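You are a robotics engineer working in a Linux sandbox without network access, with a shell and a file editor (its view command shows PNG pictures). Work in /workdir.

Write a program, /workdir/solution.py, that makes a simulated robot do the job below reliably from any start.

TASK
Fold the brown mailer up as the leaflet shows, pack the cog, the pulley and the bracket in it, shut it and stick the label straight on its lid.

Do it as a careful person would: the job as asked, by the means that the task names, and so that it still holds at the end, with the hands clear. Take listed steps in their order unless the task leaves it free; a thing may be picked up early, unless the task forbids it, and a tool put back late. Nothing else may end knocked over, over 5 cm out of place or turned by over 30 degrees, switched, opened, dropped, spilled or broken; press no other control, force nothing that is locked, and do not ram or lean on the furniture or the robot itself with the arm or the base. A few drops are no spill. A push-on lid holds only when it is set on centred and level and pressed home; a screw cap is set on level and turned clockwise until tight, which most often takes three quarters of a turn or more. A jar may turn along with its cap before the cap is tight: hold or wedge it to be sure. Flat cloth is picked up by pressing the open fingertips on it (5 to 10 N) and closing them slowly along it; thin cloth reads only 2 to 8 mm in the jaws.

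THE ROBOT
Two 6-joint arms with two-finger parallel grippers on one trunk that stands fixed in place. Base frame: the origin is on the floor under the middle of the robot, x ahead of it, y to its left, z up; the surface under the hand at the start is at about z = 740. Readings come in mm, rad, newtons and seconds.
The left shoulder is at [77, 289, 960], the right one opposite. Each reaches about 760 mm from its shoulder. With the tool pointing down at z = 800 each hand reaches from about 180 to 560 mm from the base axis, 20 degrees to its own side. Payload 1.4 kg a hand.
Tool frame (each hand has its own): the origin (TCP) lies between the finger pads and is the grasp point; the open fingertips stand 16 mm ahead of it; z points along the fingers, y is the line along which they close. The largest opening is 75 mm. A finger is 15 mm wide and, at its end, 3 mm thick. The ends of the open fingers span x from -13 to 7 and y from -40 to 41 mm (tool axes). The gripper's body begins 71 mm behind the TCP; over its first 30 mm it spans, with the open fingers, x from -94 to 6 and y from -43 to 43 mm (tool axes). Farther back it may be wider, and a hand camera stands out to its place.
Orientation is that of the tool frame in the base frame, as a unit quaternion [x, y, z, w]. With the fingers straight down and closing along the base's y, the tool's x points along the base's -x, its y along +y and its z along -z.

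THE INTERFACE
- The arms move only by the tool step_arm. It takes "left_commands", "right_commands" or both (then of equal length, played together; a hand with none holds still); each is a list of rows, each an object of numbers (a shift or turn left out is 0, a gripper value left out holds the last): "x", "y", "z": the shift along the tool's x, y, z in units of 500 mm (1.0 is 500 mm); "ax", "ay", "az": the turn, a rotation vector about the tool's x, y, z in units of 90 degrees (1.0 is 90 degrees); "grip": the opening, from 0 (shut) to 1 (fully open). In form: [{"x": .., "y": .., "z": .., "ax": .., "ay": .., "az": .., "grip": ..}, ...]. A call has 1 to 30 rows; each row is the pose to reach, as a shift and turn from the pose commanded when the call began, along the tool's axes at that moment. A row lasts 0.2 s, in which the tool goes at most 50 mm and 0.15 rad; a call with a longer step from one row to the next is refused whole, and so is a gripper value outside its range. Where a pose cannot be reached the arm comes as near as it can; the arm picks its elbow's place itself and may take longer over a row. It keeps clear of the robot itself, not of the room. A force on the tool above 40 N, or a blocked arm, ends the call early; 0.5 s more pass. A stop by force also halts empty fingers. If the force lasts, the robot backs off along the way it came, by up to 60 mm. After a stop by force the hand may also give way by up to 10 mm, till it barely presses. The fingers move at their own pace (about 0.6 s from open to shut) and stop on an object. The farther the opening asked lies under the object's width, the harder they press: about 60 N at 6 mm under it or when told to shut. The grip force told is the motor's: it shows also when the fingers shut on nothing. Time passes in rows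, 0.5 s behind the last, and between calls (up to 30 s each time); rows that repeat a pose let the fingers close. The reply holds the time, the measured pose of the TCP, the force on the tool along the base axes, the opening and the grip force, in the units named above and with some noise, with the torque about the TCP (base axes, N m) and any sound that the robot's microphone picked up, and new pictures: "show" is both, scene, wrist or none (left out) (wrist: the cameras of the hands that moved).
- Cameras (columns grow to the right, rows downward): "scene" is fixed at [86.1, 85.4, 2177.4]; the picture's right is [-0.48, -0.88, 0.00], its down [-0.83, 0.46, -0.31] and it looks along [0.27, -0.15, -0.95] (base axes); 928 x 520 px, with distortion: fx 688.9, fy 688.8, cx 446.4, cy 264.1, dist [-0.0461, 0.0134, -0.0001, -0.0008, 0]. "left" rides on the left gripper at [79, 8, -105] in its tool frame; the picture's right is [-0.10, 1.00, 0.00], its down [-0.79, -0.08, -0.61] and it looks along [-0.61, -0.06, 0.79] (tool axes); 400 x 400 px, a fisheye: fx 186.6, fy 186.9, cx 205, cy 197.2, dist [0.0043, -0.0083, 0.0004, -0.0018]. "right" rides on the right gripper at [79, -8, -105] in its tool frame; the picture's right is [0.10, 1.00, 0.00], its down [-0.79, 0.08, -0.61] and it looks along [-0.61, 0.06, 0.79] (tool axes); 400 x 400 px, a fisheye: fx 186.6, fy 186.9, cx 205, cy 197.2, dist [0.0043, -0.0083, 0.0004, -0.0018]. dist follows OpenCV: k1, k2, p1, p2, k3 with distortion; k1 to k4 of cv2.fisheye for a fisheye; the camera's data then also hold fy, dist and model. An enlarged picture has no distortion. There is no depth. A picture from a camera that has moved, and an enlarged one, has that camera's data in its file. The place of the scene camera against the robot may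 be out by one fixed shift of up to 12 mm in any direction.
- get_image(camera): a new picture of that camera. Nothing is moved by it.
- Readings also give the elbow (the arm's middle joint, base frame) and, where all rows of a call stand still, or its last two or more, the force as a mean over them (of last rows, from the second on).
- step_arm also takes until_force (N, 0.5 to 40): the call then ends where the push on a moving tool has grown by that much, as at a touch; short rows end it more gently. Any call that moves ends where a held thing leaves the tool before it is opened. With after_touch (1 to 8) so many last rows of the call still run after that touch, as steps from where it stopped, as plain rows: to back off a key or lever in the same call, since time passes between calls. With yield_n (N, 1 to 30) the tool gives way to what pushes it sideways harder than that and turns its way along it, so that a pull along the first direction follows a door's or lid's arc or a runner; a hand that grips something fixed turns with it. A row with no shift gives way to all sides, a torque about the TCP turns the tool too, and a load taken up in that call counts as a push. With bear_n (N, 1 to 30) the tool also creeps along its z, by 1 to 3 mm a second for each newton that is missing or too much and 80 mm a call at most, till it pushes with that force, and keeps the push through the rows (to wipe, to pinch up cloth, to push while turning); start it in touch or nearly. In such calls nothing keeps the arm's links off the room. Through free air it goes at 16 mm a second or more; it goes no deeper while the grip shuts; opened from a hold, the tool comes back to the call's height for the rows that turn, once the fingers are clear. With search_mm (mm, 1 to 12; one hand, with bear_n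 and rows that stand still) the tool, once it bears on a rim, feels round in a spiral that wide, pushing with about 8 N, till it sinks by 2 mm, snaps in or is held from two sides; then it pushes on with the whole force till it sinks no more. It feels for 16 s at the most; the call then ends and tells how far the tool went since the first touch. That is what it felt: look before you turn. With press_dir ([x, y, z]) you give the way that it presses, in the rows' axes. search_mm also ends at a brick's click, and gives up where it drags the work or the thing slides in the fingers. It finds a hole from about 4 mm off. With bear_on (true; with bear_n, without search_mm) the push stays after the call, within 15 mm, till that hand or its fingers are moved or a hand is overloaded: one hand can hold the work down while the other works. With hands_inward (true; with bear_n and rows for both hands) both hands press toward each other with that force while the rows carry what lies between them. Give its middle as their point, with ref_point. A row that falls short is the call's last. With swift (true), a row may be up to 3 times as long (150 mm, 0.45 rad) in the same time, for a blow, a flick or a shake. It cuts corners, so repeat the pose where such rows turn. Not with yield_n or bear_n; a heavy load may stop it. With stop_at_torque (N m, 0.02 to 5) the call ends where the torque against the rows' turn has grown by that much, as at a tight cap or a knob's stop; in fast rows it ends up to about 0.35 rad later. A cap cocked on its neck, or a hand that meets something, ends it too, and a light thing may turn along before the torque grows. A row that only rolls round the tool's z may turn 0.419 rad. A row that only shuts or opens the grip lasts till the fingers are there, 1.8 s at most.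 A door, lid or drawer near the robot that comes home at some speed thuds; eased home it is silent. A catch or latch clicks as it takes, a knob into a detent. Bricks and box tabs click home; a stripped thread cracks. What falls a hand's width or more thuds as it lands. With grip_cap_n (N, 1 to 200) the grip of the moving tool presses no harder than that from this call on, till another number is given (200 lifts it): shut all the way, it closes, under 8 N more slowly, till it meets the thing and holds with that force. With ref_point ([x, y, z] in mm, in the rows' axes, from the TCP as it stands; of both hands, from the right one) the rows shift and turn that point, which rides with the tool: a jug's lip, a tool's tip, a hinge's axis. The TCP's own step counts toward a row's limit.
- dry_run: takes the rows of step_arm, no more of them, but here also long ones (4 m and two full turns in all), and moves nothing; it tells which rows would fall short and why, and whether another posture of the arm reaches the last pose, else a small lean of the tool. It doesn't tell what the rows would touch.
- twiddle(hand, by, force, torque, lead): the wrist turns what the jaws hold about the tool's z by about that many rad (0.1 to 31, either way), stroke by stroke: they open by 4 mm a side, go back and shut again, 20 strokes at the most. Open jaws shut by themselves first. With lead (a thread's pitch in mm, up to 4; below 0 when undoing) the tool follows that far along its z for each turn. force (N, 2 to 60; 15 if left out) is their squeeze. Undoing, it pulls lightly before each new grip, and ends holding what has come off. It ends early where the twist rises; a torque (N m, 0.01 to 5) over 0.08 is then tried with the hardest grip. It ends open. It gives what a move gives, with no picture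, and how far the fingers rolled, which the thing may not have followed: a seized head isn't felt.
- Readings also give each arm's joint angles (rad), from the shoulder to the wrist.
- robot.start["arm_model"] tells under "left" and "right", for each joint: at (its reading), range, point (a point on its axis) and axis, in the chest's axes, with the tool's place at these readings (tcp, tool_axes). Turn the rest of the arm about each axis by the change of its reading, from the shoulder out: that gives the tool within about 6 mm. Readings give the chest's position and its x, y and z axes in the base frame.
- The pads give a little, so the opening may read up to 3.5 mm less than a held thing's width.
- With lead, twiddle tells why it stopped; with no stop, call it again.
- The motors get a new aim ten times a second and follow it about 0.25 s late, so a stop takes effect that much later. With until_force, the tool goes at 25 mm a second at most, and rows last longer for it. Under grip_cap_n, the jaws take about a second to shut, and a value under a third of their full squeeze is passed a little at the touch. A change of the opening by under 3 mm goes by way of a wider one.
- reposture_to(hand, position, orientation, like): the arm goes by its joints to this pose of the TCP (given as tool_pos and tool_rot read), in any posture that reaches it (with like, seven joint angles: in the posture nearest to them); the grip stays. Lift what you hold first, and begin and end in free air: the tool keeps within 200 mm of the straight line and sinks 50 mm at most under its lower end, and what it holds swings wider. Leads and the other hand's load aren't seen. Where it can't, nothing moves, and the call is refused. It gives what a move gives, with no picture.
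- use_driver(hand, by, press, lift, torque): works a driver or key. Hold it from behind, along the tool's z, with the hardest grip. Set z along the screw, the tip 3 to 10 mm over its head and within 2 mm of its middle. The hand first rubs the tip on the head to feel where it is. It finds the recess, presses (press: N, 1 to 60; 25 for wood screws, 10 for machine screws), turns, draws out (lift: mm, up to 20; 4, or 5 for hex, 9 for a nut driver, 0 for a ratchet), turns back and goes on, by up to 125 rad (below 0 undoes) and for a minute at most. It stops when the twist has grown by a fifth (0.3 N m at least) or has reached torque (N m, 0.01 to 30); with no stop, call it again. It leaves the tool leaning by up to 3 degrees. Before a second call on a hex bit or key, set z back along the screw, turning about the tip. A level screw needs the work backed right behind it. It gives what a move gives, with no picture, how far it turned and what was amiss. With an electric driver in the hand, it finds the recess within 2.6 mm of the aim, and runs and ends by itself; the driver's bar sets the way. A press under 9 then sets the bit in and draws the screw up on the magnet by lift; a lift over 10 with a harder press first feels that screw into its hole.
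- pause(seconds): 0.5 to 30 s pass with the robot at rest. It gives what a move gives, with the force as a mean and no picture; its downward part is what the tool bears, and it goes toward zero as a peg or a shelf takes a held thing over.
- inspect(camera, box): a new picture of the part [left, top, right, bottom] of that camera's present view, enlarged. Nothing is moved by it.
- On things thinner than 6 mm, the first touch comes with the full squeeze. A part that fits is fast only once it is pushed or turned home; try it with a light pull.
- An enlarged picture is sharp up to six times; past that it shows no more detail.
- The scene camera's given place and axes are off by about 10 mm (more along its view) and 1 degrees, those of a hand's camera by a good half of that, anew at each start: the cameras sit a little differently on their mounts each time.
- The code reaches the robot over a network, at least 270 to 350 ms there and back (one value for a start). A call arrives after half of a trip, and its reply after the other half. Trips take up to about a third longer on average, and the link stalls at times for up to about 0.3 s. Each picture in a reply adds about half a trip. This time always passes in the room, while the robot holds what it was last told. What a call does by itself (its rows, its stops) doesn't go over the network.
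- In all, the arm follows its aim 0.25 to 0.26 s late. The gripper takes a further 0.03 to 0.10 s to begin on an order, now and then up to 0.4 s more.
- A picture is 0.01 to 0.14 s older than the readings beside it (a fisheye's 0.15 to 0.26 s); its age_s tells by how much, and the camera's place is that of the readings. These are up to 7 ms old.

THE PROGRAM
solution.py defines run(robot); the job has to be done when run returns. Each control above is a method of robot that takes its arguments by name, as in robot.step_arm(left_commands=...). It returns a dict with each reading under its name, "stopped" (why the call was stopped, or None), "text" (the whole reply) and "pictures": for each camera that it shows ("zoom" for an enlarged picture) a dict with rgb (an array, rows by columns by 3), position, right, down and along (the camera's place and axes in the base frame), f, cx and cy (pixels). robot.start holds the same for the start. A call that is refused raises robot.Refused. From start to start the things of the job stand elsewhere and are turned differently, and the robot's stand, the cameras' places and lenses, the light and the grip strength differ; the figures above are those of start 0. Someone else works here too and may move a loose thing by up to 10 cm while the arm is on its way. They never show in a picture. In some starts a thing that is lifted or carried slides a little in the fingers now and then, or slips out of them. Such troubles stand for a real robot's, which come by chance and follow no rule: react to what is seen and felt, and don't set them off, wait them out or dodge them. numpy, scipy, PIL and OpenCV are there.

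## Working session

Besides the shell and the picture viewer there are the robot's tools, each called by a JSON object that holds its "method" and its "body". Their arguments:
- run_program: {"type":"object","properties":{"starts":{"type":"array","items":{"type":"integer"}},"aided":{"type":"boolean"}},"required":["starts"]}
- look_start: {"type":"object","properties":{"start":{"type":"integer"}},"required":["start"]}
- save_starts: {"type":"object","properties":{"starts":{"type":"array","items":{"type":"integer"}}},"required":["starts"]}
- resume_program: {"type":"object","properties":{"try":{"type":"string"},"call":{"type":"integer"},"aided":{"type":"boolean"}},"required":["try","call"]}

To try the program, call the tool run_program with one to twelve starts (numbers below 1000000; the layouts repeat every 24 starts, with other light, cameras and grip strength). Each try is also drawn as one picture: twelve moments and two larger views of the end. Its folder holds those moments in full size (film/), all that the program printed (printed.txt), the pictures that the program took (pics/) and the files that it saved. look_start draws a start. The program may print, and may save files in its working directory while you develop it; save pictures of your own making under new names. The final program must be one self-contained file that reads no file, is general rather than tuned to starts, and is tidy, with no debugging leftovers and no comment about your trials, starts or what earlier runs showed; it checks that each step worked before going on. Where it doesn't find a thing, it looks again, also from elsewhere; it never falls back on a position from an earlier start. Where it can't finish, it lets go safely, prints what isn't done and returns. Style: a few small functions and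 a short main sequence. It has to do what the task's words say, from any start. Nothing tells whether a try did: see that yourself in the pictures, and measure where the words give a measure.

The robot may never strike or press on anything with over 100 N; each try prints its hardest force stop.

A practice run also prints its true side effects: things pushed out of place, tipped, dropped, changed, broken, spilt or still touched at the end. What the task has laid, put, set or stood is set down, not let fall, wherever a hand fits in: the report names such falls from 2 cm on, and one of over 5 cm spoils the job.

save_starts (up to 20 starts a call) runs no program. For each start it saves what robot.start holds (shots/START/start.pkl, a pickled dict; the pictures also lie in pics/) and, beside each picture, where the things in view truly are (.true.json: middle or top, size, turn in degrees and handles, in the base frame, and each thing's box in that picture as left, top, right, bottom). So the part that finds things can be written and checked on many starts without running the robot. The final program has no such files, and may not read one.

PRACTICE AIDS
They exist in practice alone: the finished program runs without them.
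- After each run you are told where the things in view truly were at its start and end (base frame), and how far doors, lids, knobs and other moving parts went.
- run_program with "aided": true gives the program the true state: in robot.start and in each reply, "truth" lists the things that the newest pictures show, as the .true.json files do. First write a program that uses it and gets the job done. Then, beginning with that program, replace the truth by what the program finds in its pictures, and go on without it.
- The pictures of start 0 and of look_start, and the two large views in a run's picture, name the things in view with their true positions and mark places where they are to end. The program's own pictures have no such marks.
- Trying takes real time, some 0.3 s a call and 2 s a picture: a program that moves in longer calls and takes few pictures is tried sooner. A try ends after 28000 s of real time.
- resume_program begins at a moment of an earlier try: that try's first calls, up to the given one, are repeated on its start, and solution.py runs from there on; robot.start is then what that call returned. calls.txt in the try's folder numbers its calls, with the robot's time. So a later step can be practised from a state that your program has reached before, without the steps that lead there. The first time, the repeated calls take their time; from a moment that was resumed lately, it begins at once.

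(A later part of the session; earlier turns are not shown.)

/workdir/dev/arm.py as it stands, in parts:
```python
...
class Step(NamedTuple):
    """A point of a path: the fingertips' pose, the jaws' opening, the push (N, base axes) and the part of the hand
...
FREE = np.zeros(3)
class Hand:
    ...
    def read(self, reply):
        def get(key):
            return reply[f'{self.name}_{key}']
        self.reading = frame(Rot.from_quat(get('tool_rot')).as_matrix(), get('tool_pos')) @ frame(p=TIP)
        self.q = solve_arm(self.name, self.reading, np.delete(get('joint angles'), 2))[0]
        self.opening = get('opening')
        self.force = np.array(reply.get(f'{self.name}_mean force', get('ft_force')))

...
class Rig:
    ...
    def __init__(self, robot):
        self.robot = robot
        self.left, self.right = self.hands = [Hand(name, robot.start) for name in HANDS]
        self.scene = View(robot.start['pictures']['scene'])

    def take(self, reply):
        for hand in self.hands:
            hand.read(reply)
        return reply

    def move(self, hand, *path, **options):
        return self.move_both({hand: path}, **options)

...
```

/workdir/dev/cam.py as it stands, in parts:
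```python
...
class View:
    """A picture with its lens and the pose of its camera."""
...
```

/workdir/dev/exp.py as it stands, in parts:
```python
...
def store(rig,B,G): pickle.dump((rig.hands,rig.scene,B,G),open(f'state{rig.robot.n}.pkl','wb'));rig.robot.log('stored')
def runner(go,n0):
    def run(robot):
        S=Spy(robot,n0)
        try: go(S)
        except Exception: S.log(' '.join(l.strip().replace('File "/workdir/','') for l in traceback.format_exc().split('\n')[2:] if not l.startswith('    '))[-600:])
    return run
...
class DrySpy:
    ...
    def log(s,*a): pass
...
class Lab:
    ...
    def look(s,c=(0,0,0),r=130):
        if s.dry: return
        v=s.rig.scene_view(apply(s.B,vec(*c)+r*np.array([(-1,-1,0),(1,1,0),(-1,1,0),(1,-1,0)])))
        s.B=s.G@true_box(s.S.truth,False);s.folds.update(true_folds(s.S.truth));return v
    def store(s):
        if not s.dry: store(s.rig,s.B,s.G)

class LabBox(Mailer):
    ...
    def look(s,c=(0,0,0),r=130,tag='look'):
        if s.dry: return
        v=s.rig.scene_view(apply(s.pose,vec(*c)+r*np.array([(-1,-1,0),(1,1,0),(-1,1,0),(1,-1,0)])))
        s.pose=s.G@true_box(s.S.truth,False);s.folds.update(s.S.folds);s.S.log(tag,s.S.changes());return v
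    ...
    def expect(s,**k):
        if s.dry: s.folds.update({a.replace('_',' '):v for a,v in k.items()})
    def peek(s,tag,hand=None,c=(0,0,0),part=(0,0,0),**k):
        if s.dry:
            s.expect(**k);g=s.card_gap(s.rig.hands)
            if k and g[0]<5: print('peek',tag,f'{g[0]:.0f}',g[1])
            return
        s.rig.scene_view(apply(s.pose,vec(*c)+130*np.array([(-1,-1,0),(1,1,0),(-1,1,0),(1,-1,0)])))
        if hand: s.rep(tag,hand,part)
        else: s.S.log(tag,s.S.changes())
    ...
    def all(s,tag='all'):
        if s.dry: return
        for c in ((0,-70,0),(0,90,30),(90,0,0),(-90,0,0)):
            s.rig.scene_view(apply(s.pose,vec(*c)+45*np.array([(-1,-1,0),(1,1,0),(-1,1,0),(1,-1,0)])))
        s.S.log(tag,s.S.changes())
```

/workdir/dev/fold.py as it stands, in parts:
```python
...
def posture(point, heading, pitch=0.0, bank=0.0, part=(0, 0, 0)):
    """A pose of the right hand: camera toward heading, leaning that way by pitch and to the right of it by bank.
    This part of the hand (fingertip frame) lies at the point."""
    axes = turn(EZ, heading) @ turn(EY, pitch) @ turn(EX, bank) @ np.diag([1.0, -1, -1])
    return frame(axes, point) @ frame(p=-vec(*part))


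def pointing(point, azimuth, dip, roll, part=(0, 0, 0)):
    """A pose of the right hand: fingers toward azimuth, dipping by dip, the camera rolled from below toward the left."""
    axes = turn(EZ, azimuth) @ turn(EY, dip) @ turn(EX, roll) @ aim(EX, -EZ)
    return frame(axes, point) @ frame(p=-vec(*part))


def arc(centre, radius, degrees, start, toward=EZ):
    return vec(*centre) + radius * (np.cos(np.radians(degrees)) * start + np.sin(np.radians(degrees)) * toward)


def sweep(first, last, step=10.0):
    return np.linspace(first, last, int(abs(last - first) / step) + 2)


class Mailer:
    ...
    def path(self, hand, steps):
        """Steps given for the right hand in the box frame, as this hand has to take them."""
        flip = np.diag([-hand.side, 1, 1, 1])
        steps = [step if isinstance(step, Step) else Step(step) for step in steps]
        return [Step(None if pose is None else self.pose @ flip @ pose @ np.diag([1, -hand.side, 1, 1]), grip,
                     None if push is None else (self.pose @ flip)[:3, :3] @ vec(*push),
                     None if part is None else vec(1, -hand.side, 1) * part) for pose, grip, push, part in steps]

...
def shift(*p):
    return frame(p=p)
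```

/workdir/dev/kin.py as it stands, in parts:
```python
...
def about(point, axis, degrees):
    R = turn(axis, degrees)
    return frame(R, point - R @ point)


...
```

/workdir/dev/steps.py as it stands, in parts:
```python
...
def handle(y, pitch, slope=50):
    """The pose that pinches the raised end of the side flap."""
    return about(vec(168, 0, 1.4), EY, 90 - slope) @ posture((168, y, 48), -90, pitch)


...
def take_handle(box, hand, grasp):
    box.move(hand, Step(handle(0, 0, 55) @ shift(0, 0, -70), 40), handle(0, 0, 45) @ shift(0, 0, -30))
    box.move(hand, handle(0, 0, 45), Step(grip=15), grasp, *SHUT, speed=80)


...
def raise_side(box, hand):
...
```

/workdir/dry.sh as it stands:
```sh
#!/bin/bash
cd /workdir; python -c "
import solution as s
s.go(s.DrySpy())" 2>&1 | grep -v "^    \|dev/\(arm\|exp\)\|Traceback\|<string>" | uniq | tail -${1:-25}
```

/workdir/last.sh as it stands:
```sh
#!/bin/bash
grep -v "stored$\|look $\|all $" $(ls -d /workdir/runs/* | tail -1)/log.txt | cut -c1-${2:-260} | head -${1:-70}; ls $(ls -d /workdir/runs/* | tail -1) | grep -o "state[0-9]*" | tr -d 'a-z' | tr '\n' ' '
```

```bash
cd /workdir; cat dev/fold.py dev/steps.py
```

```text
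from calib import *

# ---------------------------------------------------------------- handling the mailer
def posture(point, heading, pitch=0.0, bank=0.0, part=(0, 0, 0)):
    """A pose of the right hand: camera toward heading, leaning that way by pitch and to the right of it by bank.
    This part of the hand (fingertip frame) lies at the point."""
    axes = turn(EZ, heading) @ turn(EY, pitch) @ turn(EX, bank) @ np.diag([1.0, -1, -1])
    return frame(axes, point) @ frame(p=-vec(*part))


def pointing(point, azimuth, dip, roll, part=(0, 0, 0)):
    """A pose of the right hand: fingers toward azimuth, dipping by dip, the camera rolled from below toward the left."""
    axes = turn(EZ, azimuth) @ turn(EY, dip) @ turn(EX, roll) @ aim(EX, -EZ)
    return frame(axes, point) @ frame(p=-vec(*part))


def arc(centre, radius, degrees, start, toward=EZ):
    return vec(*centre) + radius * (np.cos(np.radians(degrees)) * start + np.sin(np.radians(degrees)) * toward)


def sweep(first, last, step=10.0):
    return np.linspace(first, last, int(abs(last - first) / step) + 2)


class Mailer:
    def __init__(self, rig, pose):
        self.rig, self.pose, self.folds = rig, pose, {}

    def path(self, hand, steps):
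        """Steps given for the right hand in the box frame, as this hand has to take them."""
        flip = np.diag([-hand.side, 1, 1, 1])
        steps = [step if isinstance(step, Step) else Step(step) for step in steps]
        return [Step(None if pose is None else self.pose @ flip @ pose @ np.diag([1, -hand.side, 1, 1]), grip,
                     None if push is None else (self.pose @ flip)[:3, :3] @ vec(*push),
                     None if part is None else vec(1, -hand.side, 1) * part) for pose, grip, push, part in steps]

    def move(self, hand, *steps, **options):
        return self.rig.move(hand, *self.path(hand, steps), **options)

    def move_both(self, paths, **options):
        return self.rig.move_both({hand: self.path(hand, steps) for hand, steps in paths.items()}, **options)

    def press(self, hand, pose, grip, force, height=25):
        self.move(hand, Step(frame(p=height * EZ) @ pose, grip))
        self.move(hand, pose, Step(push=-force * EZ), speed=60)

    def release(self, hand, height=40):
        self.rig.move(hand, Step(push=FREE), frame(p=height * EZ) @ hand.goal, speed=100)

    def slide(self, target, spots, force=9.0):
        """Press both hands on these spots (box frame) and slide the blank toward a pose."""
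        start, hands = self.pose, self.rig.hands
        def step(hand, t, height=2.0, press=force):
            at, ahead = (apply(blend(start, target, u), (*spots[hand], height)) for u in (t, t + 0.01))
            return Step(frame(aim((0.25, -0.3 * hand.side, -1), (-1, hand.side, 0)), at), 0.0, press * (0.55 * unit(ahead - at) - EZ))
        self.rig.move_both({hand: [step(hand, 0, 30, 0)] for hand in hands})
        self.rig.move_both({hand: [step(hand, 0, press=0), Step(push=-force * EZ), *(step(hand, t) for t in np.linspace(0, 1, 7)),
                                   Step(push=-force * EZ), Step(push=FREE), step(hand, 1, 30, 0)] for hand in hands}, speed=50)
        self.pose = target


def shift(*p):
    return frame(p=p)
from fold import *

FLOOR_HOLD = pointing((33, 0, 3), 178, 62, 0, (6, 0, 0))
REAR_HOLD = pointing((44, 28, 3), 190, 62, 0, (6, 0, 0))
BOX_HOLD = posture((32, 2, 3), -90, 36, -7, (6, 0, 0))
FLAP_HOLD = posture((-143, 0, 3), -82, 12, -43, (6, 0, 0))
HOLD = 19.0
SHUT = (Step(grip=0), Step(), Step())


def handle(y, pitch, slope=50):
    """The pose that pinches the raised end of the side flap."""
    return about(vec(168, 0, 1.4), EY, 90 - slope) @ posture((168, y, 48), -90, pitch)


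def regrip(box, hand, pose):
    box.move(hand, Step(grip=12), pose, *SHUT)


def lift_flap(box, hand, helper):
    """Raise the end of a flat side flap by pressing a finger against its edge, pinch it, and start both its creases."""
    def edge(angle, radius, push=FREE):
        opening = np.interp(angle, (20, 80), (50, 20))
        return Step(posture(arc((166, 0, 0), radius, angle, EX), -90, 0, -6, (0, -opening / 2, 0)), opening, push)
    c = (-hand.side * 150, 0, 0)
    box.expect(check=0)
    box.move_both({hand: [Step(posture((220, 0, 90), -90), 50)], helper: [Step(shift(120, 0, 90) @ FLAP_HOLD, 0)]})
    box.press(helper, FLAP_HOLD, 0, 14)
    box.move(hand, edge(15, 82))
    box.move(hand, edge(0, 77), edge(0, 77, -2 * EZ), edge(0, 69.5, -2 * EZ), speed=40)
    box.move_both({hand: [Step(push=(-9, 0, -2))], helper: [Step(push=(-5, 0, -16))]}, speed=40)
    box.move(hand, *(edge(a, 69.5, -arc(FREE, 9 * min(1, (75 - a) / 40), max(0, a - 10), EX)) for a in sweep(5, 55)), speed=60)
    box.move_both({hand: [edge(68, 62, -2 * EX), edge(76, 52, -2 * EX), Step(handle(0, 0, 76), 12, FREE), *SHUT],
                   helper: [Step(push=-15 * EZ)]}, speed=60)
    box.peek('lift', hand, c)
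    box.move(hand, *(Step(shift(-2, 0, 4) @ handle(0, 0, a), None, (-4, 0, 8)) for a in (76, 86)), speed=60)
    box.peek('pull', hand, c)
    box.move(hand, Step(push=FREE), *(handle(0, 0, a) for a in sweep(85, 50)))
    box.expect(**{hand.name + '_top': 20, hand.name + '_inner': 25})


def tipped(angle):
    """The floor tipped up about its back crease (above 0) or its front crease (below 0)."""
    return about(vec(0, np.copysign(HALF_DEPTH, angle), CARD / 2), -EX, angle)


def twist(box, hand, grasp, first, last):
    box.move(hand, *(tipped(a) @ grasp for a in sweep(first, last)), speed=80)


def carry(box, hand, target):
    """Slide the blank to a new place by its pinched flap."""
    grasp = inverse(box.pose) @ hand.goal
    box.rig.move(hand, *(blend(box.pose, target, t) @ grasp for t in np.linspace(0, 1, 5)), speed=80)
    box.pose = target


def take_handle(box, hand, grasp):
    box.move(hand, Step(handle(0, 0, 55) @ shift(0, 0, -70), 40), handle(0, 0, 45) @ shift(0, 0, -30))
    box.move(hand, handle(0, 0, 45), Step(grip=15), grasp, *SHUT, speed=80)


def leave_handle(box, hand):
    box.move(hand, Step(grip=25), handle(0, 0, 48), handle(0, 0, 55) @ shift(0, 0, -70))


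def start_walls(box):
    left, right = box.rig.hands
    lift_flap(box, right, left)
    leave_handle(box, right)
    box.release(left, 60)
    box.look((100, 0, 0))
    lift_flap(box, left, right)
    grasp = handle(5, -20)
    regrip(box, left, grasp)
    box.release(right, 30)
    box.press(right, posture((30, -85, 3), 0, 25, 5, (6, 0, 0)), 0, HOLD)
    twist(box, left, grasp, 0, -58)
    twist(box, left, grasp, -58, -30)
    box.release(right, 100)
    twist(box, left, grasp, -30, 0)
    box.press(right, posture((55, 113, 3), 0, 35, 0, (6, 0, 0)), 0, HOLD, 60)
    regrip(box, left, handle(-20, 38))
    for grasp, first, top, rest, then in ((handle(-20, 38), 0, 60, 30, handle(-20, 80)), (handle(-20, 80), 30, 88, 46, handle(0, 20))):
        twist(box, left, grasp, first, top)
        twist(box, left, grasp, top, rest)
        regrip(box, left, tipped(rest) @ then)
    box.release(right, 20)
    box.move(right, posture((220, 113, 60), 0, 35, 0), shift(190, 0, 150) @ FLOOR_HOLD)
    twist(box, left, handle(0, 20), 46, -4)
    box.peek('back', back=40, front=26, left_inner=45, check=1)


def against_handle(box, steps, **options):
    """The right hand pushes along the box's depth, and the left one, on the flap, takes the counter force."""
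    left, right = box.rig.hands
    grasp, counter = handle(0, 0), []
    for step in steps:
        (x, y, z), (_, along, down) = apply(step.pose, step.part), step.push
        height = max(0, z + down * (HALF_DEPTH - y * np.sign(along)) / max(abs(along), 0.1))
        counter.append(Step(grasp, None, (0, -along * min(1, 0.4 + height / 40), 0), apply(inverse(grasp), (-x, y, height))))
    box.move_both({right: steps, left: counter}, **options)


def overbend_back(box):
    left, right = box.rig.hands
    def behind(a, push=0.0, radius=None):
        lean = (np.interp(a, (62, 100, 160), v) for v in ((160, 195, 192), (48, 45, 43), (100, 80, 58)))
        radius = radius or np.interp(a, (62, 100, 125, 133), (190, 165, 88, 56))
        tip = arc(arc((60, HALF_DEPTH, 1.4), radius, a, EY), 3, a - 90, EY)
        return Step(pointing(tip, *lean, (6, 0, 0)), 0, arc(FREE, push / radius, a + 90, EY), FREE)
    start = behind(53).pose
    box.move(right, shift(130, -130, 60) @ start, shift(100, 0, 0) @ start)
    box.expect(check=0)
    twist(box, left, handle(0, 0), 0, -30)
    box.peek('tilted')
    box.move(right, start, behind(60))
    twist(box, left, handle(0, 0), -30, 0)
    box.peek('flat')
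    for a0, a1 in ((62, 100), (100, 125), (125, 133), (133, 146), (146, 152)):
        against_handle(box, [behind(a, np.interp(a, (50, 85, 133, 146, 152), (0, 220, 220, 550, 750))) for a in sweep(a0, a1)], speed=100)
        box.peek(a1, right, (0, 60, 0), (6, 0, 0), back=a1)
    against_handle(box, [behind(a, np.interp(a, (85, 150), (0, 150))) for a in sweep(150, 72, 6)])
    box.expect(check=1, back=87)
    box.move(right, shift(100, 0, 20) @ behind(72).pose, shift(190, 0, 150) @ FLOOR_HOLD)
    box.look()


def overbend_front(box):
    left, right = box.rig.hands
    def hook(a, push=0.0):
        tip = arc(arc((55, -HALF_DEPTH, 0), WALL, a, -EY), -13, max(a, 70), -EY)
        return Step(posture(tip, 0, 25, 20, (0, 22, 0)), 44, arc(FREE, push, a + 90 + max(0, 45 - a), -EY))
    box.press(right, REAR_HOLD, 0, HOLD, 60)
    leave_handle(box, left)
    box.look()
    box.move(left, Step(shift(0, -20, 60) @ hook(25).pose, 44), shift(0, -10, 0) @ hook(25).pose)
    box.expect(check=0)
    box.move(left, *(hook(a, np.interp(a, (25, 58, 140), (0, 4, 6.5))) for a in sweep(25, 140)), speed=60)
    box.peek('hook', left, part=(0, 22, 0), front=140)
    for a, f in ((148, 11), (153, 14)):
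        box.move(left, hook(a, f), speed=60)
        box.peek('hook', left, part=(0, 22, 0))
    box.move(left, *(hook(a, np.interp(a, (80, 140), (0, 5))) for a in sweep(140, 76)), shift(0, -3, 60) @ hook(76).pose)
    box.expect(check=1, front=84)
    box.look()
    take_handle(box, left, handle(0, 0))
    box.release(right, 100)


def fold_ear(box, hand, side):
    name = hand.name + ('_back_ear' if side > 0 else '_front_ear')
    leans = ((168, 165), (32, 40), (-40, -32)) if side > 0 else ((162, 180), (36, 48), (-35, -22))
    def at(a, push=0.0):
        tip = arc((EAR_FOLD, side * 55.5, 23), 38, a - 7, EX, -side * EY)
        return Step(pointing(tip, *(np.interp(a, (0, 135), v) for v in leans)), 0,
                    arc(-EZ * push * np.interp(a, (70, 130), (0, 0.8)), push, a + 90, EX, -side * EY))
    start = shift(0, min(0, side * 6), 0) @ at(-28).pose
    box.move(hand, Step(shift(80, 0, 40) @ start @ frame(turn(EZ, 15)), 0), shift(30, 0, 10) @ start, start)
    box.expect(check=0)
    last = 158 if side > 0 else 140
    for a0, a1 in ((-5, 110), (110, last)):
        box.move(hand, *(at(a, np.interp(a, (0, 20, 60, 140), (0, 1.5, 1.8, 3.3))) for a in sweep(a0, a1)), speed=50)
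        box.peek(a1, hand, (-hand.side * 40, side * 50, 0), **{name: a1})
    box.move(hand, *(at(a, np.interp(a, (80, 140), (0, 2.5))) for a in sweep(last, 55, 20)))
    box.expect(check=1, **{name: 77})
    box.move(hand, shift(60, 0, 50) @ at(55).pose)
    box.look((-hand.side * 40, side * 50, 0))


def on_flap(outer, slope, distance, pitch=25):
    """The pose that pinches the side flap this far beyond the top crease, with the outer wall at this angle."""
    crease = arc((HALF_LENGTH, -10, CARD / 2), WALL, outer, EX)
    return about(crease, EY, 90 - slope) @ posture(crease + distance * EZ, -90, pitch, 0, (6, 0, 0))


def raise_side(box, hand):
    n, c = hand.name, (-hand.side * 90, 0, 0)
    def carried(a):
        return on_flap(a, np.interp(a, (0, 90), (48, 92)), 50)
    box.expect(check=0)
    take_handle(box, hand, carried(0))
    box.move(hand, *map(carried, sweep(0, 90)), speed=80)
    box.peek('raised', hand, c, (6, 0, 0), **{n + '_outer': 88, n + '_inner': 3, n + '_top': 0})
    box.move(hand, Step(grip=7), on_flap(88, 88, 1.5), Step(), Step(), *SHUT, speed=60)
    box.peek(f'deep {hand.opening}', hand, c, (6, 0, 0))
    for a0, a1 in ((88, 45), (45, 3)):
        box.move(hand, *(Step(on_flap(a, np.interp(a, (3, 50), (120, 88)), 3), None, arc(FREE, 2, a - 90, EX)) for a in sweep(a0, a1)), speed=60)
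        box.peek(f'down {hand.opening}', hand, c, (6, 0, 0), **{n + '_outer': a1, n + '_top': np.interp(a1, (3, 50), (120, 88)) - a1})
    box.move(hand, Step(on_flap(20, 110, 4), None, FREE), on_flap(35, 110, 4), Step(on_flap(40, 115, 30), 40), on_flap(42, 115, 90), speed=60)
    box.expect(check=1, **{n + '_outer': 44, n + '_inner': 32, n + '_top': 60})
    box.look(c)


def straddle(x, z, opening, tilt, push=FREE, lean=27, y=-12):
    return Step(about(vec(x, y, z), EX, lean) @ posture((x, y, z), -90, 0, -tilt, (6, opening / 2, 0)), opening, vec(*push))


def roll_side(box, hand):
    n, c = hand.name, (-hand.side * 80, 0, 0)
    def behind(a):
        tip = arc(arc((HALF_LENGTH, -10, 0), 58, a, EX), 2, a - 90, EX)
        return Step(about(tip, EX, 28) @ posture(tip, -90, 0, -np.interp(a, (45, 90), (55, 30)), (6, -25, 0)), 50)
    box.move(hand, Step(shift(20, 0, 60) @ behind(35).pose, 50), shift(15, 0, 0) @ behind(35).pose)
    box.move(hand, *map(behind, sweep(35, 90)), speed=60)
    box.peek('over', hand, c, (6, -25, 0), **{n + '_outer': 90, n + '_back_ear': 90, n + '_front_ear': 90})


def close_side(box, hand):
    n = hand.name
    c = (-hand.side * 80, 0, 0)
    for x, z, gap, tilt, push, a, lean, y in ((52, 52, 44, 10, (0, 0, -1.5), 125, 34, 0), (65, 36, 30, 0, (0, 0, -2), 150, 35, 5), (80, 32, 15, 0, (0, 0, -1), 172, 35, 5), (85, 30, 7, 0, FREE, 180, 35, 5)):
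        step = straddle(x, z, gap, tilt, push, lean, y)
        box.move(hand, step, speed=40)
        box.peek(a, hand, c, (6, step.grip / 2, 0), **{n + '_top': a - 90, n + '_inner': 90})


def square_walls(box, hand):
    def front(a, push=0.0):
        return Step(posture(arc((72, -53, 1), 55, a, -EY), -75, 22, -22, (-6, 0, 0)), 0, push * EY)
    def back(a, push=0.0):
        return Step(pointing(arc((62, HALF_DEPTH + 3, 1), 185, a, EY), 165, 45, 100, (6, 0, 0)), 0, -push * EY)
    box.move(hand, shift(140, -130, 60) @ back(55).pose, Step(shift(110, 0, 0) @ back(55).pose, 0), back(55))
    box.expect(check=0)
    box.move(hand, back(75, 0.2), back(92, 0.5), speed=60)
    box.peek('back', hand, (0, 70, 0), (6, 0, 0), back=90)
    box.move(hand, back(65), shift(110, 0, 20) @ back(65).pose, shift(140, -130, 60) @ back(55).pose)
    box.expect(check=1, back=80)
    box.look((0, 70, 0))
    box.move(hand, shift(20, 0, 110) @ front(50).pose, front(50))
    box.move(hand, front(75, 0.5), front(90, 1.5), speed=40)
    box.peek('front', hand, (0, -70, 0), (-6, 0, 0), front=90)
    box.move(hand, front(60), shift(20, 0, 110) @ front(55).pose)
    box.look((0, -70, 0))
```

```bash
cd /workdir; cat dev/exp.py; wc -l dev/*.py | tail -50
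```

```text
from shape import *
from steps import *
import traceback
def restore(S,path):
    rig=Rig.__new__(Rig);rig.robot=S
    rig.hands,rig.scene,B,G=pickle.load(open(path,'rb'));rig.left,rig.right=rig.hands
    for h in rig.hands:
        if not hasattr(h,'part'): h.part=FREE
        if not hasattr(h,'goal_q'): h.friction=FRICTION;h.anchor(h.command_q)
    return rig,B,G
def store(rig,B,G): pickle.dump((rig.hands,rig.scene,B,G),open(f'state{rig.robot.n}.pkl','wb'));rig.robot.log('stored')
def runner(go,n0):
    def run(robot):
        S=Spy(robot,n0)
        try: go(S)
        except Exception: S.log(' '.join(l.strip().replace('File "/workdir/','') for l in traceback.format_exc().split('\n')[2:] if not l.startswith('    '))[-600:])
    return run
def gap(rig):
    g=arm_gap(*[parts(h.name,h.q,h.opening) for h in rig.hands]);return f'gap {g[0]:.0f} {g[1]}/{g[2]}'
def body_gap(ps):
    A,n=cloud([p for p in ps if p[0] not in('upper','elbow')]);d=np.maximum(A[:,0]-162,A[:,2]-860);k=d.argmin();return d[k],n[k]
def table_gap(ps):
    A,n=cloud([p for p in ps if p[0][:3] not in('upp','elb')]);d=A[:,2]-TABLE+5*np.isin(n,('f+0','f-0'));k=d.argmin();return d[k],n[k]
def both_gaps(ps,pc):
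    w=lambda P:[p for p in P if p[0] in('l4','j5','fore')];a=arm_gap(*map(w,pc))
    return [arm_gap(*ps),arm_gap(*pc)+('cmd',),(a[0]-20,a[1],a[2],'cmd'),(lambda b:(b[0]-22,b[1],b[2]))(arm_gap(*map(w,ps)))]
def offset(h):
    D=inverse(chain(h.name,h.goal_q)[2]@frame(p=-TIP))@chain(h.name,h.command_q)[2]@frame(p=-TIP);return np.linalg.norm(D[:3,3]),np.linalg.norm(rotvec(D[:3,:3]))
class Dry(Rig):
    """offline: follows goals exactly, reports clearances"""
    def move_both(self,paths,speed=150,**o):
        import inspect
        fr=[f for f in inspect.stack() if 'exp.py' not in f.filename and 'arm.py' not in f.filename and f.function not in ('move','move_both','press','release')][0]
        plans={h:h.plan(p,max(speed,100)) for h,p in paths.items()};n=max(map(len,plans.values()))
        g=(99,);b=(99,);t=(99,);c=(99,);m=9;off=0
        for i in range(n):
            for h,p in plans.items(): h.advance(p[((i+1)*len(p)-1)//n]);h.q=h.goal_q;h.opening=h.grip;m=min(m,(h.command_q-Q_LOW).min(),(Q_HIGH-h.command_q).min())
            off=max(off,*(max(offset(h)[0],offset(h)[1]*345) for h in plans))
            if i%2 and i<n-1: continue
            ps=[parts(h.name,h.q,h.grip) for h in self.hands];pc=[parts(h.name,h.command_q,h.grip) for h in self.hands]
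            g=min(g,*both_gaps(ps,pc));b=min(b,*map(body_gap,pc));t=min(t,*[table_gap(parts(h.name,h.q,h.grip,h.goal)) for h in self.hands])
            if self.box.folds.get('check',1): c=min(c,self.box.card_gap(paths))
        w=[f'{k} {v[0]:.0f} {" ".join(v[1:])}' for k,v,l in (('arms',g,10),('body',b,8),('table',t,1),('card',c,5)) if v[0]<l]+([f'margin {m:.2f}'] if m<.08 else [])+([f'offset {off:.0f}'] if off>122 else [])
        if w: print(f'{fr.function}:{fr.lineno}',w)
        return True
    def jump(self,h,T):
        q,m=h.joints(T);assert m>0,'jump unreachable';h.q=q;h.anchor(q)
    def wait(self,s=0): pass
    def scene_view(self,p=None): pass
    def hand_view(self,h): pass
class DrySpy:
    n=0;dry=True;truth=[]
    def log(s,*a): pass
    def state(s): return ''
    changes=state
class Lab:
    def __init__(s,S,path):
        s.S=S;s.rig,s.B,s.G=restore(S,path);s.dry=isinstance(S,DrySpy);s.folds={}
        if s.dry: s.rig.__class__=Dry
    def P(s,p,z=-EZ,x=-EY,o=(0,0,0)): return s.B@frame(aim(z,x),p)@frame(p=-np.array(o,float))
    def F(s,*f): return s.B[:3,:3]@vec(*f)
    def rep(s,tag,h,o=(0,0,0)):
        I=inverse(s.B);f=lambda v:' '.join(f'{x:.0f}' for x in v)
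        s.S.log(tag,'goal',f(apply(I@h.goal,o)),'| is',f(apply(I@h.pose,o)),'| F',' '.join(f'{x:.1f}' for x in h.force@s.B[:3,:3]),'|',s.S.state())
    def look(s,c=(0,0,0),r=130):
        if s.dry: return
        v=s.rig.scene_view(apply(s.B,vec(*c)+r*np.array([(-1,-1,0),(1,1,0),(-1,1,0),(1,-1,0)])))
        s.B=s.G@true_box(s.S.truth,False);s.folds.update(true_folds(s.S.truth));return v
    def store(s):
        if not s.dry: store(s.rig,s.B,s.G)

class LabBox(Mailer):
    def __init__(s,S,path):
        s.S=S;s.rig,s.pose,s.G=restore(S,path);s.dry=isinstance(S,DrySpy);s.folds={}
        if isinstance(s.G,tuple): s.G,s.folds=s.G
        if s.dry: s.rig.__class__=Dry;s.rig.box=s
        else: S.folds={**s.folds,**S.folds};S.folds.pop('check',0);S.changes()
    def rep(s,tag,h,part=(0,0,0)):
        I=np.diag([-h.side,1,1,1])@inverse(s.pose);f=lambda v:' '.join(f'{x:.0f}' for x in v);o=vec(*part)*(1,-h.side,1)
        s.S.log(tag,f(apply(I@h.goal,o)),'|',f(apply(I@h.pose,o)),'| F',' '.join(f'{x:.1f}' for x in I[:3,:3]@h.force),'|',s.S.changes())
    def look(s,c=(0,0,0),r=130,tag='look'):
        if s.dry: return
        v=s.rig.scene_view(apply(s.pose,vec(*c)+r*np.array([(-1,-1,0),(1,1,0),(-1,1,0),(1,-1,0)])))
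        s.pose=s.G@true_box(s.S.truth,False);s.folds.update(s.S.folds);s.S.log(tag,s.S.changes());return v
    def store(s):
        if not s.dry: store(s.rig,s.pose,(s.G,s.folds))
    def card_gap(s,hands):
        out=[(99,)]
        for h in hands:
            ps=[p for p in parts(h.name,h.q,h.grip,h.goal) if p[0] not in('f+0','f-0','f+1','f-1')]
            out+=[(d,h.name[0]+':'+n) for d,n in panel_gaps(ps,s.pose,s.folds)]
        return min(out)
    def expect(s,**k):
        if s.dry: s.folds.update({a.replace('_',' '):v for a,v in k.items()})
    def peek(s,tag,hand=None,c=(0,0,0),part=(0,0,0),**k):
        if s.dry:
            s.expect(**k);g=s.card_gap(s.rig.hands)
            if k and g[0]<5: print('peek',tag,f'{g[0]:.0f}',g[1])
            return
        s.rig.scene_view(apply(s.pose,vec(*c)+130*np.array([(-1,-1,0),(1,1,0),(-1,1,0),(1,-1,0)])))
        if hand: s.rep(tag,hand,part)
        else: s.S.log(tag,s.S.changes())
    def wrist(s,h,c,r=40):
        if s.dry: return
        v=View(s.S.get_image(camera=h.name)['pictures'][h.name],h.camera);u,w=v.project(apply(s.pose,c))
        u,w=np.clip((u,w),r,400-r);s.S.inspect(camera=h.name,box=[int(x) for x in (u-r,w-r,u+r,w+r)])
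    def all(s,tag='all'):
        if s.dry: return
        for c in ((0,-70,0),(0,90,30),(90,0,0),(-90,0,0)):
            s.rig.scene_view(apply(s.pose,vec(*c)+45*np.array([(-1,-1,0),(1,1,0),(-1,1,0),(1,-1,0)])))
        s.S.log(tag,s.S.changes())
  203 dev/arm.py
   82 dev/box.py
   77 dev/calib.py
  128 dev/cam.py
   61 dev/dbg.py
   48 dev/design.py
  111 dev/exp.py
   63 dev/fold.py
  113 dev/kin.py
   53 dev/shape.py
  234 dev/steps.py
  169 dev/steps_old1.py
 1342 total
```

```bash
cd /workdir; ./last.sh 40 220; echo; cat dev/dbg.py; cat dev/box.py; grep -v "stored$\|look $\|all $" runs/057*/log.txt | cut -c1-200 | tail -12;  grep -v "stored$\|look $\|all $" runs/038*/log.txt | cut -c1-200 | tail -12
```

```text
#582 (13, 0) 90 32 10 | 87 41 17 | F 0.0 -0.8 1.4 | RT=54 X=406 Y=9
#584 (13, 7) 90 32 10 | 88 39 12 | F -0.1 -0.1 8.8 | RT=56
#586 (22, 7, 0) 90 32 10 | 86 39 13 | F -1.2 -0.2 7.8 | RI=112 Z=2
#590 back 62 51 186 | 60 50 188 | F 0.2 2.0 0.1 | RI=110 back=90
#592 (22, 10, 3) 93 32 10 | 90 21 7 | F 0.3 -6.0 13.1 | RI=95 RT=75 X=411 Y=6 Z=0 tuck=2 yaw=-88
#594 (22, 20, 3) 93 32 10 | 91 19 6 | F 0.6 -5.0 23.6 | 
#596 (22, 24, 4, -1) 94 32 10 | 91 18 4 | F 1.6 -5.1 26.9 | 
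#598 (22, 27, 5, -2) 95 32 10 | 91 16 1 | F 3.6 -4.3 28.6 | 
#600 (12, 27, 1) 91 32 10 | 95 16 2 | F -0.5 -2.6 28.9 | RI=105 RT=70
#602 (6, 27, 0) 90 32 10 | 96 16 3 | F -0.8 -2.3 27.9 | RI=110 lid=4
#603 heard: click
#604 (12, 27, 0) 90 32 10 | 96 17 2 | F -0.2 -2.6 27.5 | RI=88 RT=92 Z=3 tilt=2
#606 (12, 0) 90 32 10 | 94 26 8 | F 0.3 -0.3 -0.4 | Y=4 Z=1 lid=2 tilt=0 yaw=-85
590 606 612 
from cam import *
import json,pickle,os,sys
np.set_printoptions(precision=2,suppress=True,linewidth=200)
NAMES={'front wall':'front','back wall':'back','lid':'lid','tuck flap':'tuck'}
for s in HANDS: NAMES.update({f'{s} front ear':f'{s} front ear',f'{s} back ear':f'{s} back ear',f'{s} outer wall':f'{s} outer',f'{s} wall top':f'{s} top',f'{s} inner wall':f'{s} inner',f'{s} lid wing':f'{s} wing'})
PIV={'front':(0,-51.5),'back':(0,51.5),'lid':(0,119.5),'tuck':(0,219.3)}
for sg,s in ((-1,'left'),(1,'right')): PIV.update({f'{s} front ear':(sg*89.9,-86.3),f'{s} back ear':(sg*89.9,86.3),f'{s} outer':(sg*93.2,0),f'{s} top':(sg*161.3,0),f'{s} inner':(sg*168.1,0),f'{s} wing':(sg*82.1,167.7)})
def true_folds(truth):
    return {NAMES[t['name'][13:]]:t['now'] for t in truth if 'now' in t and t['name'].startswith('brown')}
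def true_box(truth,flat=True):
    m=[t for t in truth if t['name']=='brown mailer'][0]
    A=[(0,0)];B=[m['centre'][:2]]
    for t in truth:
        if 'pivot' in t and t['name'].startswith('brown'):
            n=NAMES[t['name'][13:]]
            if flat or PANELS[n][0]=='floor': A.append(PIV[n]);B.append(t['pivot'][:2])
    A=np.pad(np.array(A,float),((0,0),(0,1)));B=np.array(B)
    f=lambda x:frame(turn(EZ,x[2]),(x[0],x[1],TABLE))
    r=least_squares(lambda x:np.r_[(apply(f(x),A)[:,:2]-B).ravel(),x[2]-m['yaw']],[*m['centre'][:2],m['yaw']])
    return f(r.x)
def xyyaw(B): return np.r_[B[:2,3],np.degrees(np.arctan2(B[1,0],B[0,0]))]
def draw_box(view,box,folds={},s=2,im=None,col=(0,255,255)):
    if im is None: im=cv2.resize(view.rgb[...,::-1].astype(np.uint8),None,fx=s,fy=s,interpolation=cv2.INTER_CUBIC)
    F=panel_frames(folds)
    for n,p in PANELS.items():
        o=p[3]; pts=np.vstack([a+np.linspace(0,1,8)[:,None]*(b-a) for a,b in zip(o,np.roll(o,-1,0))])
        px=view.project(apply(box@F[n],np.c_[pts,np.full(len(pts),CARD/2)]))
        cv2.polylines(im,[np.int32(((px+.5)*s-.5)*16)],True,col,1,cv2.LINE_AA,4)
    return im

class Spy:
    """wraps the robot: counts calls, logs"""
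    def __init__(s,robot,n0=0):
        s._r=robot; s.start=robot.start; s.Refused=robot.Refused; s.n=n0; s.last=robot.start; s.truth=robot.start.get('truth',[])
        s.folds={};s.told={}
        s.f=open('log.txt','a'); s.full=open('full.txt','a')
    def __getattr__(s,name):
        def call(**kw):
            r=getattr(s._r,name)(**kw); s.n+=1; s.last=r
            if 'truth' in r: s.truth=r['truth'];s.folds.update(true_folds(s.truth))
            s.full.write(f'#{s.n} {name} '+str({k:(len(v) if 'commands' in k else v) for k,v in kw.items()})+'\n'+r['text']+'\n'+s.state()+'\n'); s.full.flush()
            if r.get('stopped'):
                s.log('STOP',r['stopped'].split(';')[0][11:].replace(' (the readings are from after the stop)',''));s.stops=s.__dict__.get('stops',0)+('left the tool' not in r['stopped'])
                assert s.stops<5,'too many stops'
            for l in r['text'].split('\n'):
                if 'sound' in l or 'heard' in l or 'click' in l or 'leant' in l or 'out of reach' in l: s.log(l.replace('out of reach, approached as far as the arm can','OOR'))
            return r
        return call
    def state(s):
        m=[t for t in s.truth if t['name']=='brown mailer']
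        ab=lambda k:''.join(w[0] for w in k.split()).upper() if ' ' in k else k
        return (f"box{[int(x) for x in m[0]['centre']]} {m[0]['yaw']:.0f} t{m[0]['tilt']:.0f} " if m else '')+' '.join(f'{ab(k)}={v:.0f}' for k,v in sorted(true_folds(s.truth).items()) if abs(v)>.5)
    def changes(s):
        m=[t for t in s.truth if t['name']=='brown mailer']
        ab=lambda k:''.join(w[0] for w in k.split()).upper() if ' ' in k else k
        now={ab(k):v for k,v in s.folds.items()}
        if m: now.update(X=m[0]['centre'][0],Y=m[0]['centre'][1],Z=m[0]['centre'][2]-741,yaw=m[0]['yaw'],tilt=m[0]['tilt'])
        ch={k:v for k,v in now.items() if abs(v-s.told.get(k,0))>1.2};s.told.update(ch)
        return ' '.join(f'{k}={v:.0f}' for k,v in sorted(ch.items()))
    def log(s,*a):
        print(f'#{s.n}',*a,file=s.f,flush=True)
from kin import *
import cv2
from scipy.optimize import least_squares

# ---------------------------------------------------------------- the mailer
# Box frame: origin on the table under the middle of the floor panel, x to the right wall, y to the lid.
TABLE = 740.0
CARD = 2.8
HALF_LENGTH, HALF_DEPTH, WALL = 93.2, 51.5, 68.0
EAR_FOLD, WING_FOLD, LID_FOLD, TUCK_FOLD = 89.9, 82.2, 119.5, 219.3


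def mirrored(points, sx, sy):
    points = np.array(points, float) * (sx, sy)
    return points if sx * sy > 0 else points[::-1]


def both_halves(right_half):
    return np.vstack([right_half, mirrored(right_half, -1, 1)])


def cut_panels():
    """Each panel of the flat blank: its parent, a point on its crease, the crease's axis and its outline."""
    ear = [(89.9, 54.4), (133, 54.4), (136.8, 58), (136.8, 100.9), (112.5, 115.3), (89.9, 116.9)]
    wing = [(82.2, 121.6), (91.4, 122.7), (101.2, 126.1), (111.2, 132.1), (120.9, 140), (130.5, 150.5),
            (140.4, 163.6), (140.4, 190.8), (82.2, 212.1)]
    notch = [(0, -108.2), (6, -109.3), (9.6, -113), (10.9, -119.3)]
    panels = {
        'floor': (None, None, None, both_halves([(HALF_LENGTH, -HALF_DEPTH), (HALF_LENGTH, HALF_DEPTH)])),
        'front': ('floor', (0, -HALF_DEPTH), -EX, both_halves(notch + [(90.5, -119.3), (90.5, -HALF_DEPTH)])[:-1]),
        'back': ('floor', (0, HALF_DEPTH), EX, both_halves([(90.5, HALF_DEPTH), (90.5, LID_FOLD)])),
        'lid': ('back', (0, LID_FOLD), EX, both_halves([(WING_FOLD, LID_FOLD), (WING_FOLD, TUCK_FOLD)])),
        'tuck': ('lid', (0, TUCK_FOLD), EX, both_halves(
            [(77, TUCK_FOLD), (77, 256.6), (75.4, 266), (69.8, 274.6), (61.4, 280.2), (51.6, 282.1)])),
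    }
    for s, side in ((-1, 'left'), (1, 'right')):
        def add(name, parent, fold, outline, sy=1):
            panels[f'{side} {name}'] = (parent, (s * fold, 0), -s * EY, mirrored(outline, s, sy))
        add('front ear', 'front', EAR_FOLD, ear, -1)
        add('back ear', 'back', EAR_FOLD, ear)
        add('outer', 'floor', HALF_LENGTH, [(93.2, -52.7), (161.3, -52.7), (161.3, 52.7), (93.2, 52.7)])
        add('top', f'{side} outer', 161.3, [(161.3, -49), (168.1, -48.7), (168.1, 48.7), (161.3, 49)])
        add('inner', f'{side} top', 168.1, [(168.1, -48.7), (232.5, -45.6), (232.5, -9.7), (235.4, -8.4),
                                            (235.4, 8.4), (232.5, 9.7), (232.5, 45.6), (168.1, 48.7)])
        add('wing', 'lid', WING_FOLD, wing)
    return panels


PANELS = cut_panels()


def panel_frames(folds):
    """Where each panel's flat coordinates go, in the box frame, with the creases at these angles."""
    frames = {'floor': np.eye(4)}
    for name, (parent, point, axis, _) in list(PANELS.items())[1:]:
        frames[name] = frames[parent] @ about(vec(*point, CARD / 2), axis, folds.get(name, 0.0))
    return frames


def on_blank(points):
    return np.array([any(cv2.pointPolygonTest(np.float32(panel[3]), (float(x), float(y)), False) >= 0
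                         for panel in PANELS.values()) for x, y in points])


def rim(outline, step):
    """Points spread along a counter-clockwise outline, and their outward normals."""
    points, normals = [], []
    for a, b in zip(outline, np.roll(outline, -1, 0)):
        n = int(np.linalg.norm(b - a) / step)
        for t in (np.arange(n) + 0.5) / max(n, 1):
            points.append(a + t * (b - a))
            normals.append(unit((b[1] - a[1], a[0] - b[0])))
    return np.reshape(points, (-1, 2)), np.reshape(normals, (-1, 2))


def blank_rim():
    points, normals = map(np.vstack, zip(*(rim(panel[3], 5) for panel in PANELS.values())))
    free = ~on_blank(points + normals) & ~on_blank(points + 10 * normals)
    return np.pad(points[free], ((0, 0), (0, 1))), np.pad(normals[free], ((0, 0), (0, 1)))


RIM, RIM_NORMALS = blank_rim()
#582 STOP row 3 (right hand): the held thing left the tool
#585 (13, 9) 90 28 9 | 88 27 9 | F 0.2 -1.0 10.5 | RI=118 RT=58
#587 (22, 9, 3) 93 28 9 | 88 28 9 | F 0.2 -0.1 8.0 | RI=114
#589 (22, 16, 3) 93 28 9 | 89 27 8 | F 0.2 -0.5 15.5 | RI=110 RT=62
#591 (22, 22, 3) 93 28 9 | 90 27 7 | F -1.2 0.3 19.6 | RI=103 RT=69
#592 the right forearm leant on something, up to 6 N
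#593 (22, 22, 5, -2) 95 28 9 | 89 26 7 | F 1.7 -2.5 19.6 | RI=102 RT=71
#595 (11, 22, 0) 90 28 9 | 92 25 6 | F -1.1 0.6 20.7 | RI=108 RT=70 back=80
#596 STOP row 8 (right hand): the held thing left the tool
#597 STOP row 5 (left hand): the arm was blocked (hand on something outside)
#598 (11, 0) 89 29 10 | 89 29 10 | F -0.7 -0.8 0.8 | RI=113 RT=65
#600 look RI=104 RO=89 RT=54
#539 120 52 10 54 | 55 5 49 | F 1.2 -0.5 1.6 | RI=119 RO=86 RT=10
#541 150 65 20 36 | 64 12 35 | F 0.6 -2.0 4.5 | RBE=90 RFE=90 RI=134 RO=90 RT=15
#542 STOPPED stopped in row 2 (right hand): the held thing left the tool; the commanded pose is now the measured one
#543 172 81 14 31 | 81 14 31 | F -0.7 1.0 0.2 | RI=124 RT=45 X=366
#545 180 84 25 28 | 83 26 31 | F 0.3 -0.4 1.7 | RI=121 RT=51 X=378
#546 STOPPED stopped in row 3 (right hand): the held thing left the tool; the commanded pose is now the measured one
#547 press 5 10.9 84 27 28 | 84 27 28 | F 0.6 -0.2 -0.2 | RT=56 X=380
#549 press 12 10.5 84 25 17 | 90 18 13 | F 0.3 0.0 12.4 | RI=117 RT=62 X=376 Y=-10
#551 press 20 10.5 84 25 15 | 90 17 11 | F 1.0 -0.7 19.3 | RI=104 RT=75
#553 press 28 10.5 84 25 14 | 96 13 4 | F 2.0 -1.5 27.9 | RI=101 RT=78
#555 squeezed 8.8 90 25 14 | 100 12 5 | F 2.3 -0.8 27.9 | 
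#557 look RI=105 RT=74
```

```bash
cd /workdir; python - <<'E'
import re
s=open('dev/steps.py').read()
a=s.index('def on_flap');b=s.index('def square_walls')
new='''def raise_side(box, hand):
    def carried(a):
        return shift(*arc((HALF_LENGTH - 168, 0, 0), 74.8, a, EX)) @ handle(-10, 25, np.interp(a, (0, 88), (50, 102)))
    n, c = hand.name, (-hand.side * 90, 0, 0)
    box.expect(check=0)
    take_handle(box, hand, carried(0))
    box.move(hand, *map(carried, sweep(0, 88)), speed=80)
    box.peek('raised', hand, c, **{n + '_outer': 80})
    box.move(hand, *map(carried, sweep(88, 50)), Step(grip=30), shift(0, 0, 40) @ carried(50))
    box.expect(**{n + '_outer': 40})
    box.look(c)


def straddle(x, z, opening, tilt, push=FREE, lean=27, y=-12):
    return Step(about(vec(x, y, z), EX, lean) @ posture((x, y, z), -90, 0, -tilt, (6, opening / 2, 0)), opening, vec(*push))


def roll_side(box, hand):
    def over(a):
        tip = arc(arc((HALF_LENGTH, 0, 0), 74.8, a, EX), 45, a + np.interp(a, (48, 90), (36, 62)), EX)
        return straddle(*tip[::2], 60, min(40, a + 6))
    n, c = hand.name, (-hand.side * 80, 0, 0)
    box.move(hand, straddle(210, 150, 60, 20), straddle(200, 80, 60, 30))
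    box.move(hand, *map(over, sweep(26, 90)), straddle(48, 76, 52, 25, (0, 0, -2), 30, -5),
             straddle(52, 52, 44, 10, (0, 0, -1.5), 38, 10), speed=60)
    box.peek('over', hand, c, (6, 22, 0), **{n + '_outer': 90, n + '_back_ear': 90, n + '_front_ear': 90})
    box.move(hand, straddle(65, 36, 30, 0, (0, 0, -2), 38, 15), straddle(80, 32, 15, 0, (0, 0, -1), 38, 15),
             straddle(84.5, 30, 8, 0, FREE, 38, 15), speed=40)
    box.peek('closed', hand, c, (6, 4, 0), **{n + '_top': 90, n + '_inner': 90})


def palm(grip, force, tilt=0):
    """The hand astride the rolled wall, pressing its top with the palm."""
    pose = about(vec(90, 0, 72), EY, -tilt) @ straddle(85, 10, 10, 0, FREE, 40, 32).pose
    return Step(pose, grip, -force * EZ, (6, 0, -87))


def behind_lid(a, push=0.0):
    return Step(pointing(arc((62, HALF_DEPTH + 3, 1), 185, a, EY), 165, 45, 100, (6, 0, 0)), 0, -push * EY)


'''
open('dev/steps.py','w').write(s[:a]+new+s[b:])
s=open('dev/arm.py').read()
s=s.replace("""        self.scene = View(robot.start['pictures']['scene'])

    def take(self, reply):
""","""        self.scene = View(robot.start['pictures']['scene'])
        self.clicks = 0

    def take(self, reply):
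        self.clicks += 'click' in reply['text']
""")
open('dev/arm.py','w').write(s)
s=open('dev/exp.py').read()
s=s.replace("rig.robot=S\n","rig.robot=S;rig.clicks=0\n",1)
s+='''    def fine(s,side):
        if not s.dry: s.S.log('   ',*(f"{s.S.folds.get(side+' '+k,0):.1f}" for k in ('outer','top','inner')),*(f"{s.S.folds[k]:.1f}" for k in ('front','back')),[h.opening for h in s.rig.hands])
'''
open('dev/exp.py','w').write(s)
E
cat > solution.py <<'E'
import sys; sys.path.insert(0,'/workdir/dev')
from exp import *
def go(S):
    m=LabBox(S,'/workdir/runs/055_start14/state579.pkl');L,R=m.rig.hands
    c=(80,0,0);m.look(c);m.expect(check=0)
    def go2(*A):
        for a in A:
            if m.rig.clicks: return
            m.move(R,palm(*a),Step(),Step(),speed=40);m.peek(a,R,c,(6,0,0));m.fine('right')
    go2((13,0),(13,7),(20,7,0),(20,14,2),(12,14),(6,14),(12,14),(12,21),(6,21),(12,21),(12,27),(6,27),(12,27),(6,27),(12,27))
    m.move(R,palm(12,0),speed=40)
    m.move(R,Step(grip=30),Step(),straddle(72,25,30,0,lean=38,y=20),speed=80);m.look(c);m.all();m.store()
run=runner(go,579)
E
./dry.sh
```

```text
(no output)
```

{"method": "resume_program", "body": {"try": "055_start14", "call": 579, "aided": true}}

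```text
start 14: the program ran to its end; ended at 796 s after 38 calls; force stops 0; side effects: none; picture: runs/060_start14/film.png
truly, at the start (base frame, mm): brown mailer middle [342.0, 29.0, 741.0], turned -108.0 degrees; cog middle [511.0, 156.0, 748.0], turned -55.0 degrees; brown mailer inside top [346.0, 28.0, 743.0], turned -108.0 degrees; pulley middle [432.0, 298.0, 748.0], turned 138.0 degrees; bracket middle [541.0, 264.0, 748.0], turned -125.0 degrees; label middle [510.0, -414.0, 815.0], turned -96.0 degrees; brown mailer right outer wall middle [302.0, -92.0, 741.0], turned to -0.0 degrees (shut 90.0, open 0.0); brown mailer right wall top middle [290.0, -127.0, 741.0], turned to -0.0 degrees (shut 90.0, open 0.0); brown mailer right inner wall middle [279.0, -162.0, 741.0], turned to -0.0 degrees (shut 90.0, open 0.0); brown mailer right back ear middle [387.0, -104.0, 741.0], turned to 0.0 degrees (shut 90.0, open 0.0); brown mailer right front ear middle [227.0, -51.0, 741.0], turned to -0.0 degrees (shut 90.0, open 0.0); brown mailer back wall middle [424.0, 2.0, 741.0], turned to -0.0 degrees (shut 90.0, open 0.0); brown mailer right lid wing middle [469.0, -126.0, 741.0], turned to 0.0 degrees (shut 90.0, open 0.0); brown mailer front wall middle [262.0, 56.0, 741.0], turned to 0.0 degrees (shut 90.0, open 0.0); brown mailer lid middle [503.0, -24.0, 741.0], turned to -0.0 degrees (shut 90.0, open 0.0); brown mailer left back ear middle [458.0, 110.0, 741.0], turned to 0.0 degrees (shut 90.0, open 0.0)
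truly, at the end (base frame, mm): brown mailer middle [404.0, 7.0, 741.0], turned -91.0 degrees; cog middle [511.0, 156.0, 748.0], turned -55.0 degrees; brown mailer inside top [408.0, 7.0, 743.0], turned -91.0 degrees; pulley middle [432.0, 298.0, 748.0], turned 138.0 degrees; bracket middle [541.0, 264.0, 748.0], turned -125.0 degrees; label middle [510.0, -414.0, 815.0], turned -96.0 degrees; brown mailer right inner wall middle [403.0, -80.0, 778.0], turned to 106.6 degrees (shut 90.0, open 0.0); brown mailer right outer wall middle [403.0, -86.0, 776.0], turned to 89.8 degrees (shut 90.0, open 0.0); brown mailer right front ear middle [370.0, -83.0, 776.0], turned to 89.4 degrees (shut 90.0, open 0.0); brown mailer right wall top middle [403.0, -83.0, 811.0], turned to 72.5 degrees (shut 90.0, open 0.0); brown mailer right back ear middle [437.0, -84.0, 777.0], turned to 89.4 degrees (shut 90.0, open 0.0); brown mailer front wall middle [349.0, 8.0, 775.0], turned to 83.4 degrees (shut 90.0, open 0.0); brown mailer back wall middle [461.0, 6.0, 775.0], turned to 81.3 degrees (shut 90.0, open 0.0); brown mailer right lid wing middle [471.0, -101.0, 858.0], turned to 0.6 degrees (shut 90.0, open 0.0); brown mailer left front ear middle [345.0, 120.0, 773.0], turned to -13.1 degrees (shut 90.0, open 0.0); brown mailer left lid wing middle [474.0, 113.0, 858.0], turned to 0.6 degrees (shut 90.0, open 0.0)
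truly, parts that move: brown mailer right outer wall turns from 90 (shut) to 0 (open) degrees: -0 at the start, -0 to 90.4 on the way, 89.8 at the end; brown mailer right wall top turns from 90 (shut) to 0 (open) degrees: -0 at the start, -0 to 74.9 on the way, 72.5 at the end; brown mailer right inner wall turns from 90 (shut) to 0 (open) degrees: -0 at the start, -0 to 120.7 on the way, 106.6 at the end; brown mailer right back ear turns from 90 (shut) to 0 (open) degrees: 0 at the start, 0 to 89.9 on the way, 89.4 at the end; brown mailer right front ear turns from 90 (shut) to 0 (open) degrees: -0 at the start, -0 to 90 on the way, 89.4 at the end; brown mailer back wall turns from 90 (shut) to 0 (open) degrees: -0 at the start, -0 to 81.3 on the way, 81.3 at the end; brown mailer right lid wing turns from 90 (shut) to 0 (open) degrees: 0 at the start, 0 to 0.6 on the way, 0.6 at the end; brown mailer front wall turns from 90 (shut) to 0 (open) degrees: 0 at the start, 0 to 83.5 on the way, 83.4 at the end
```

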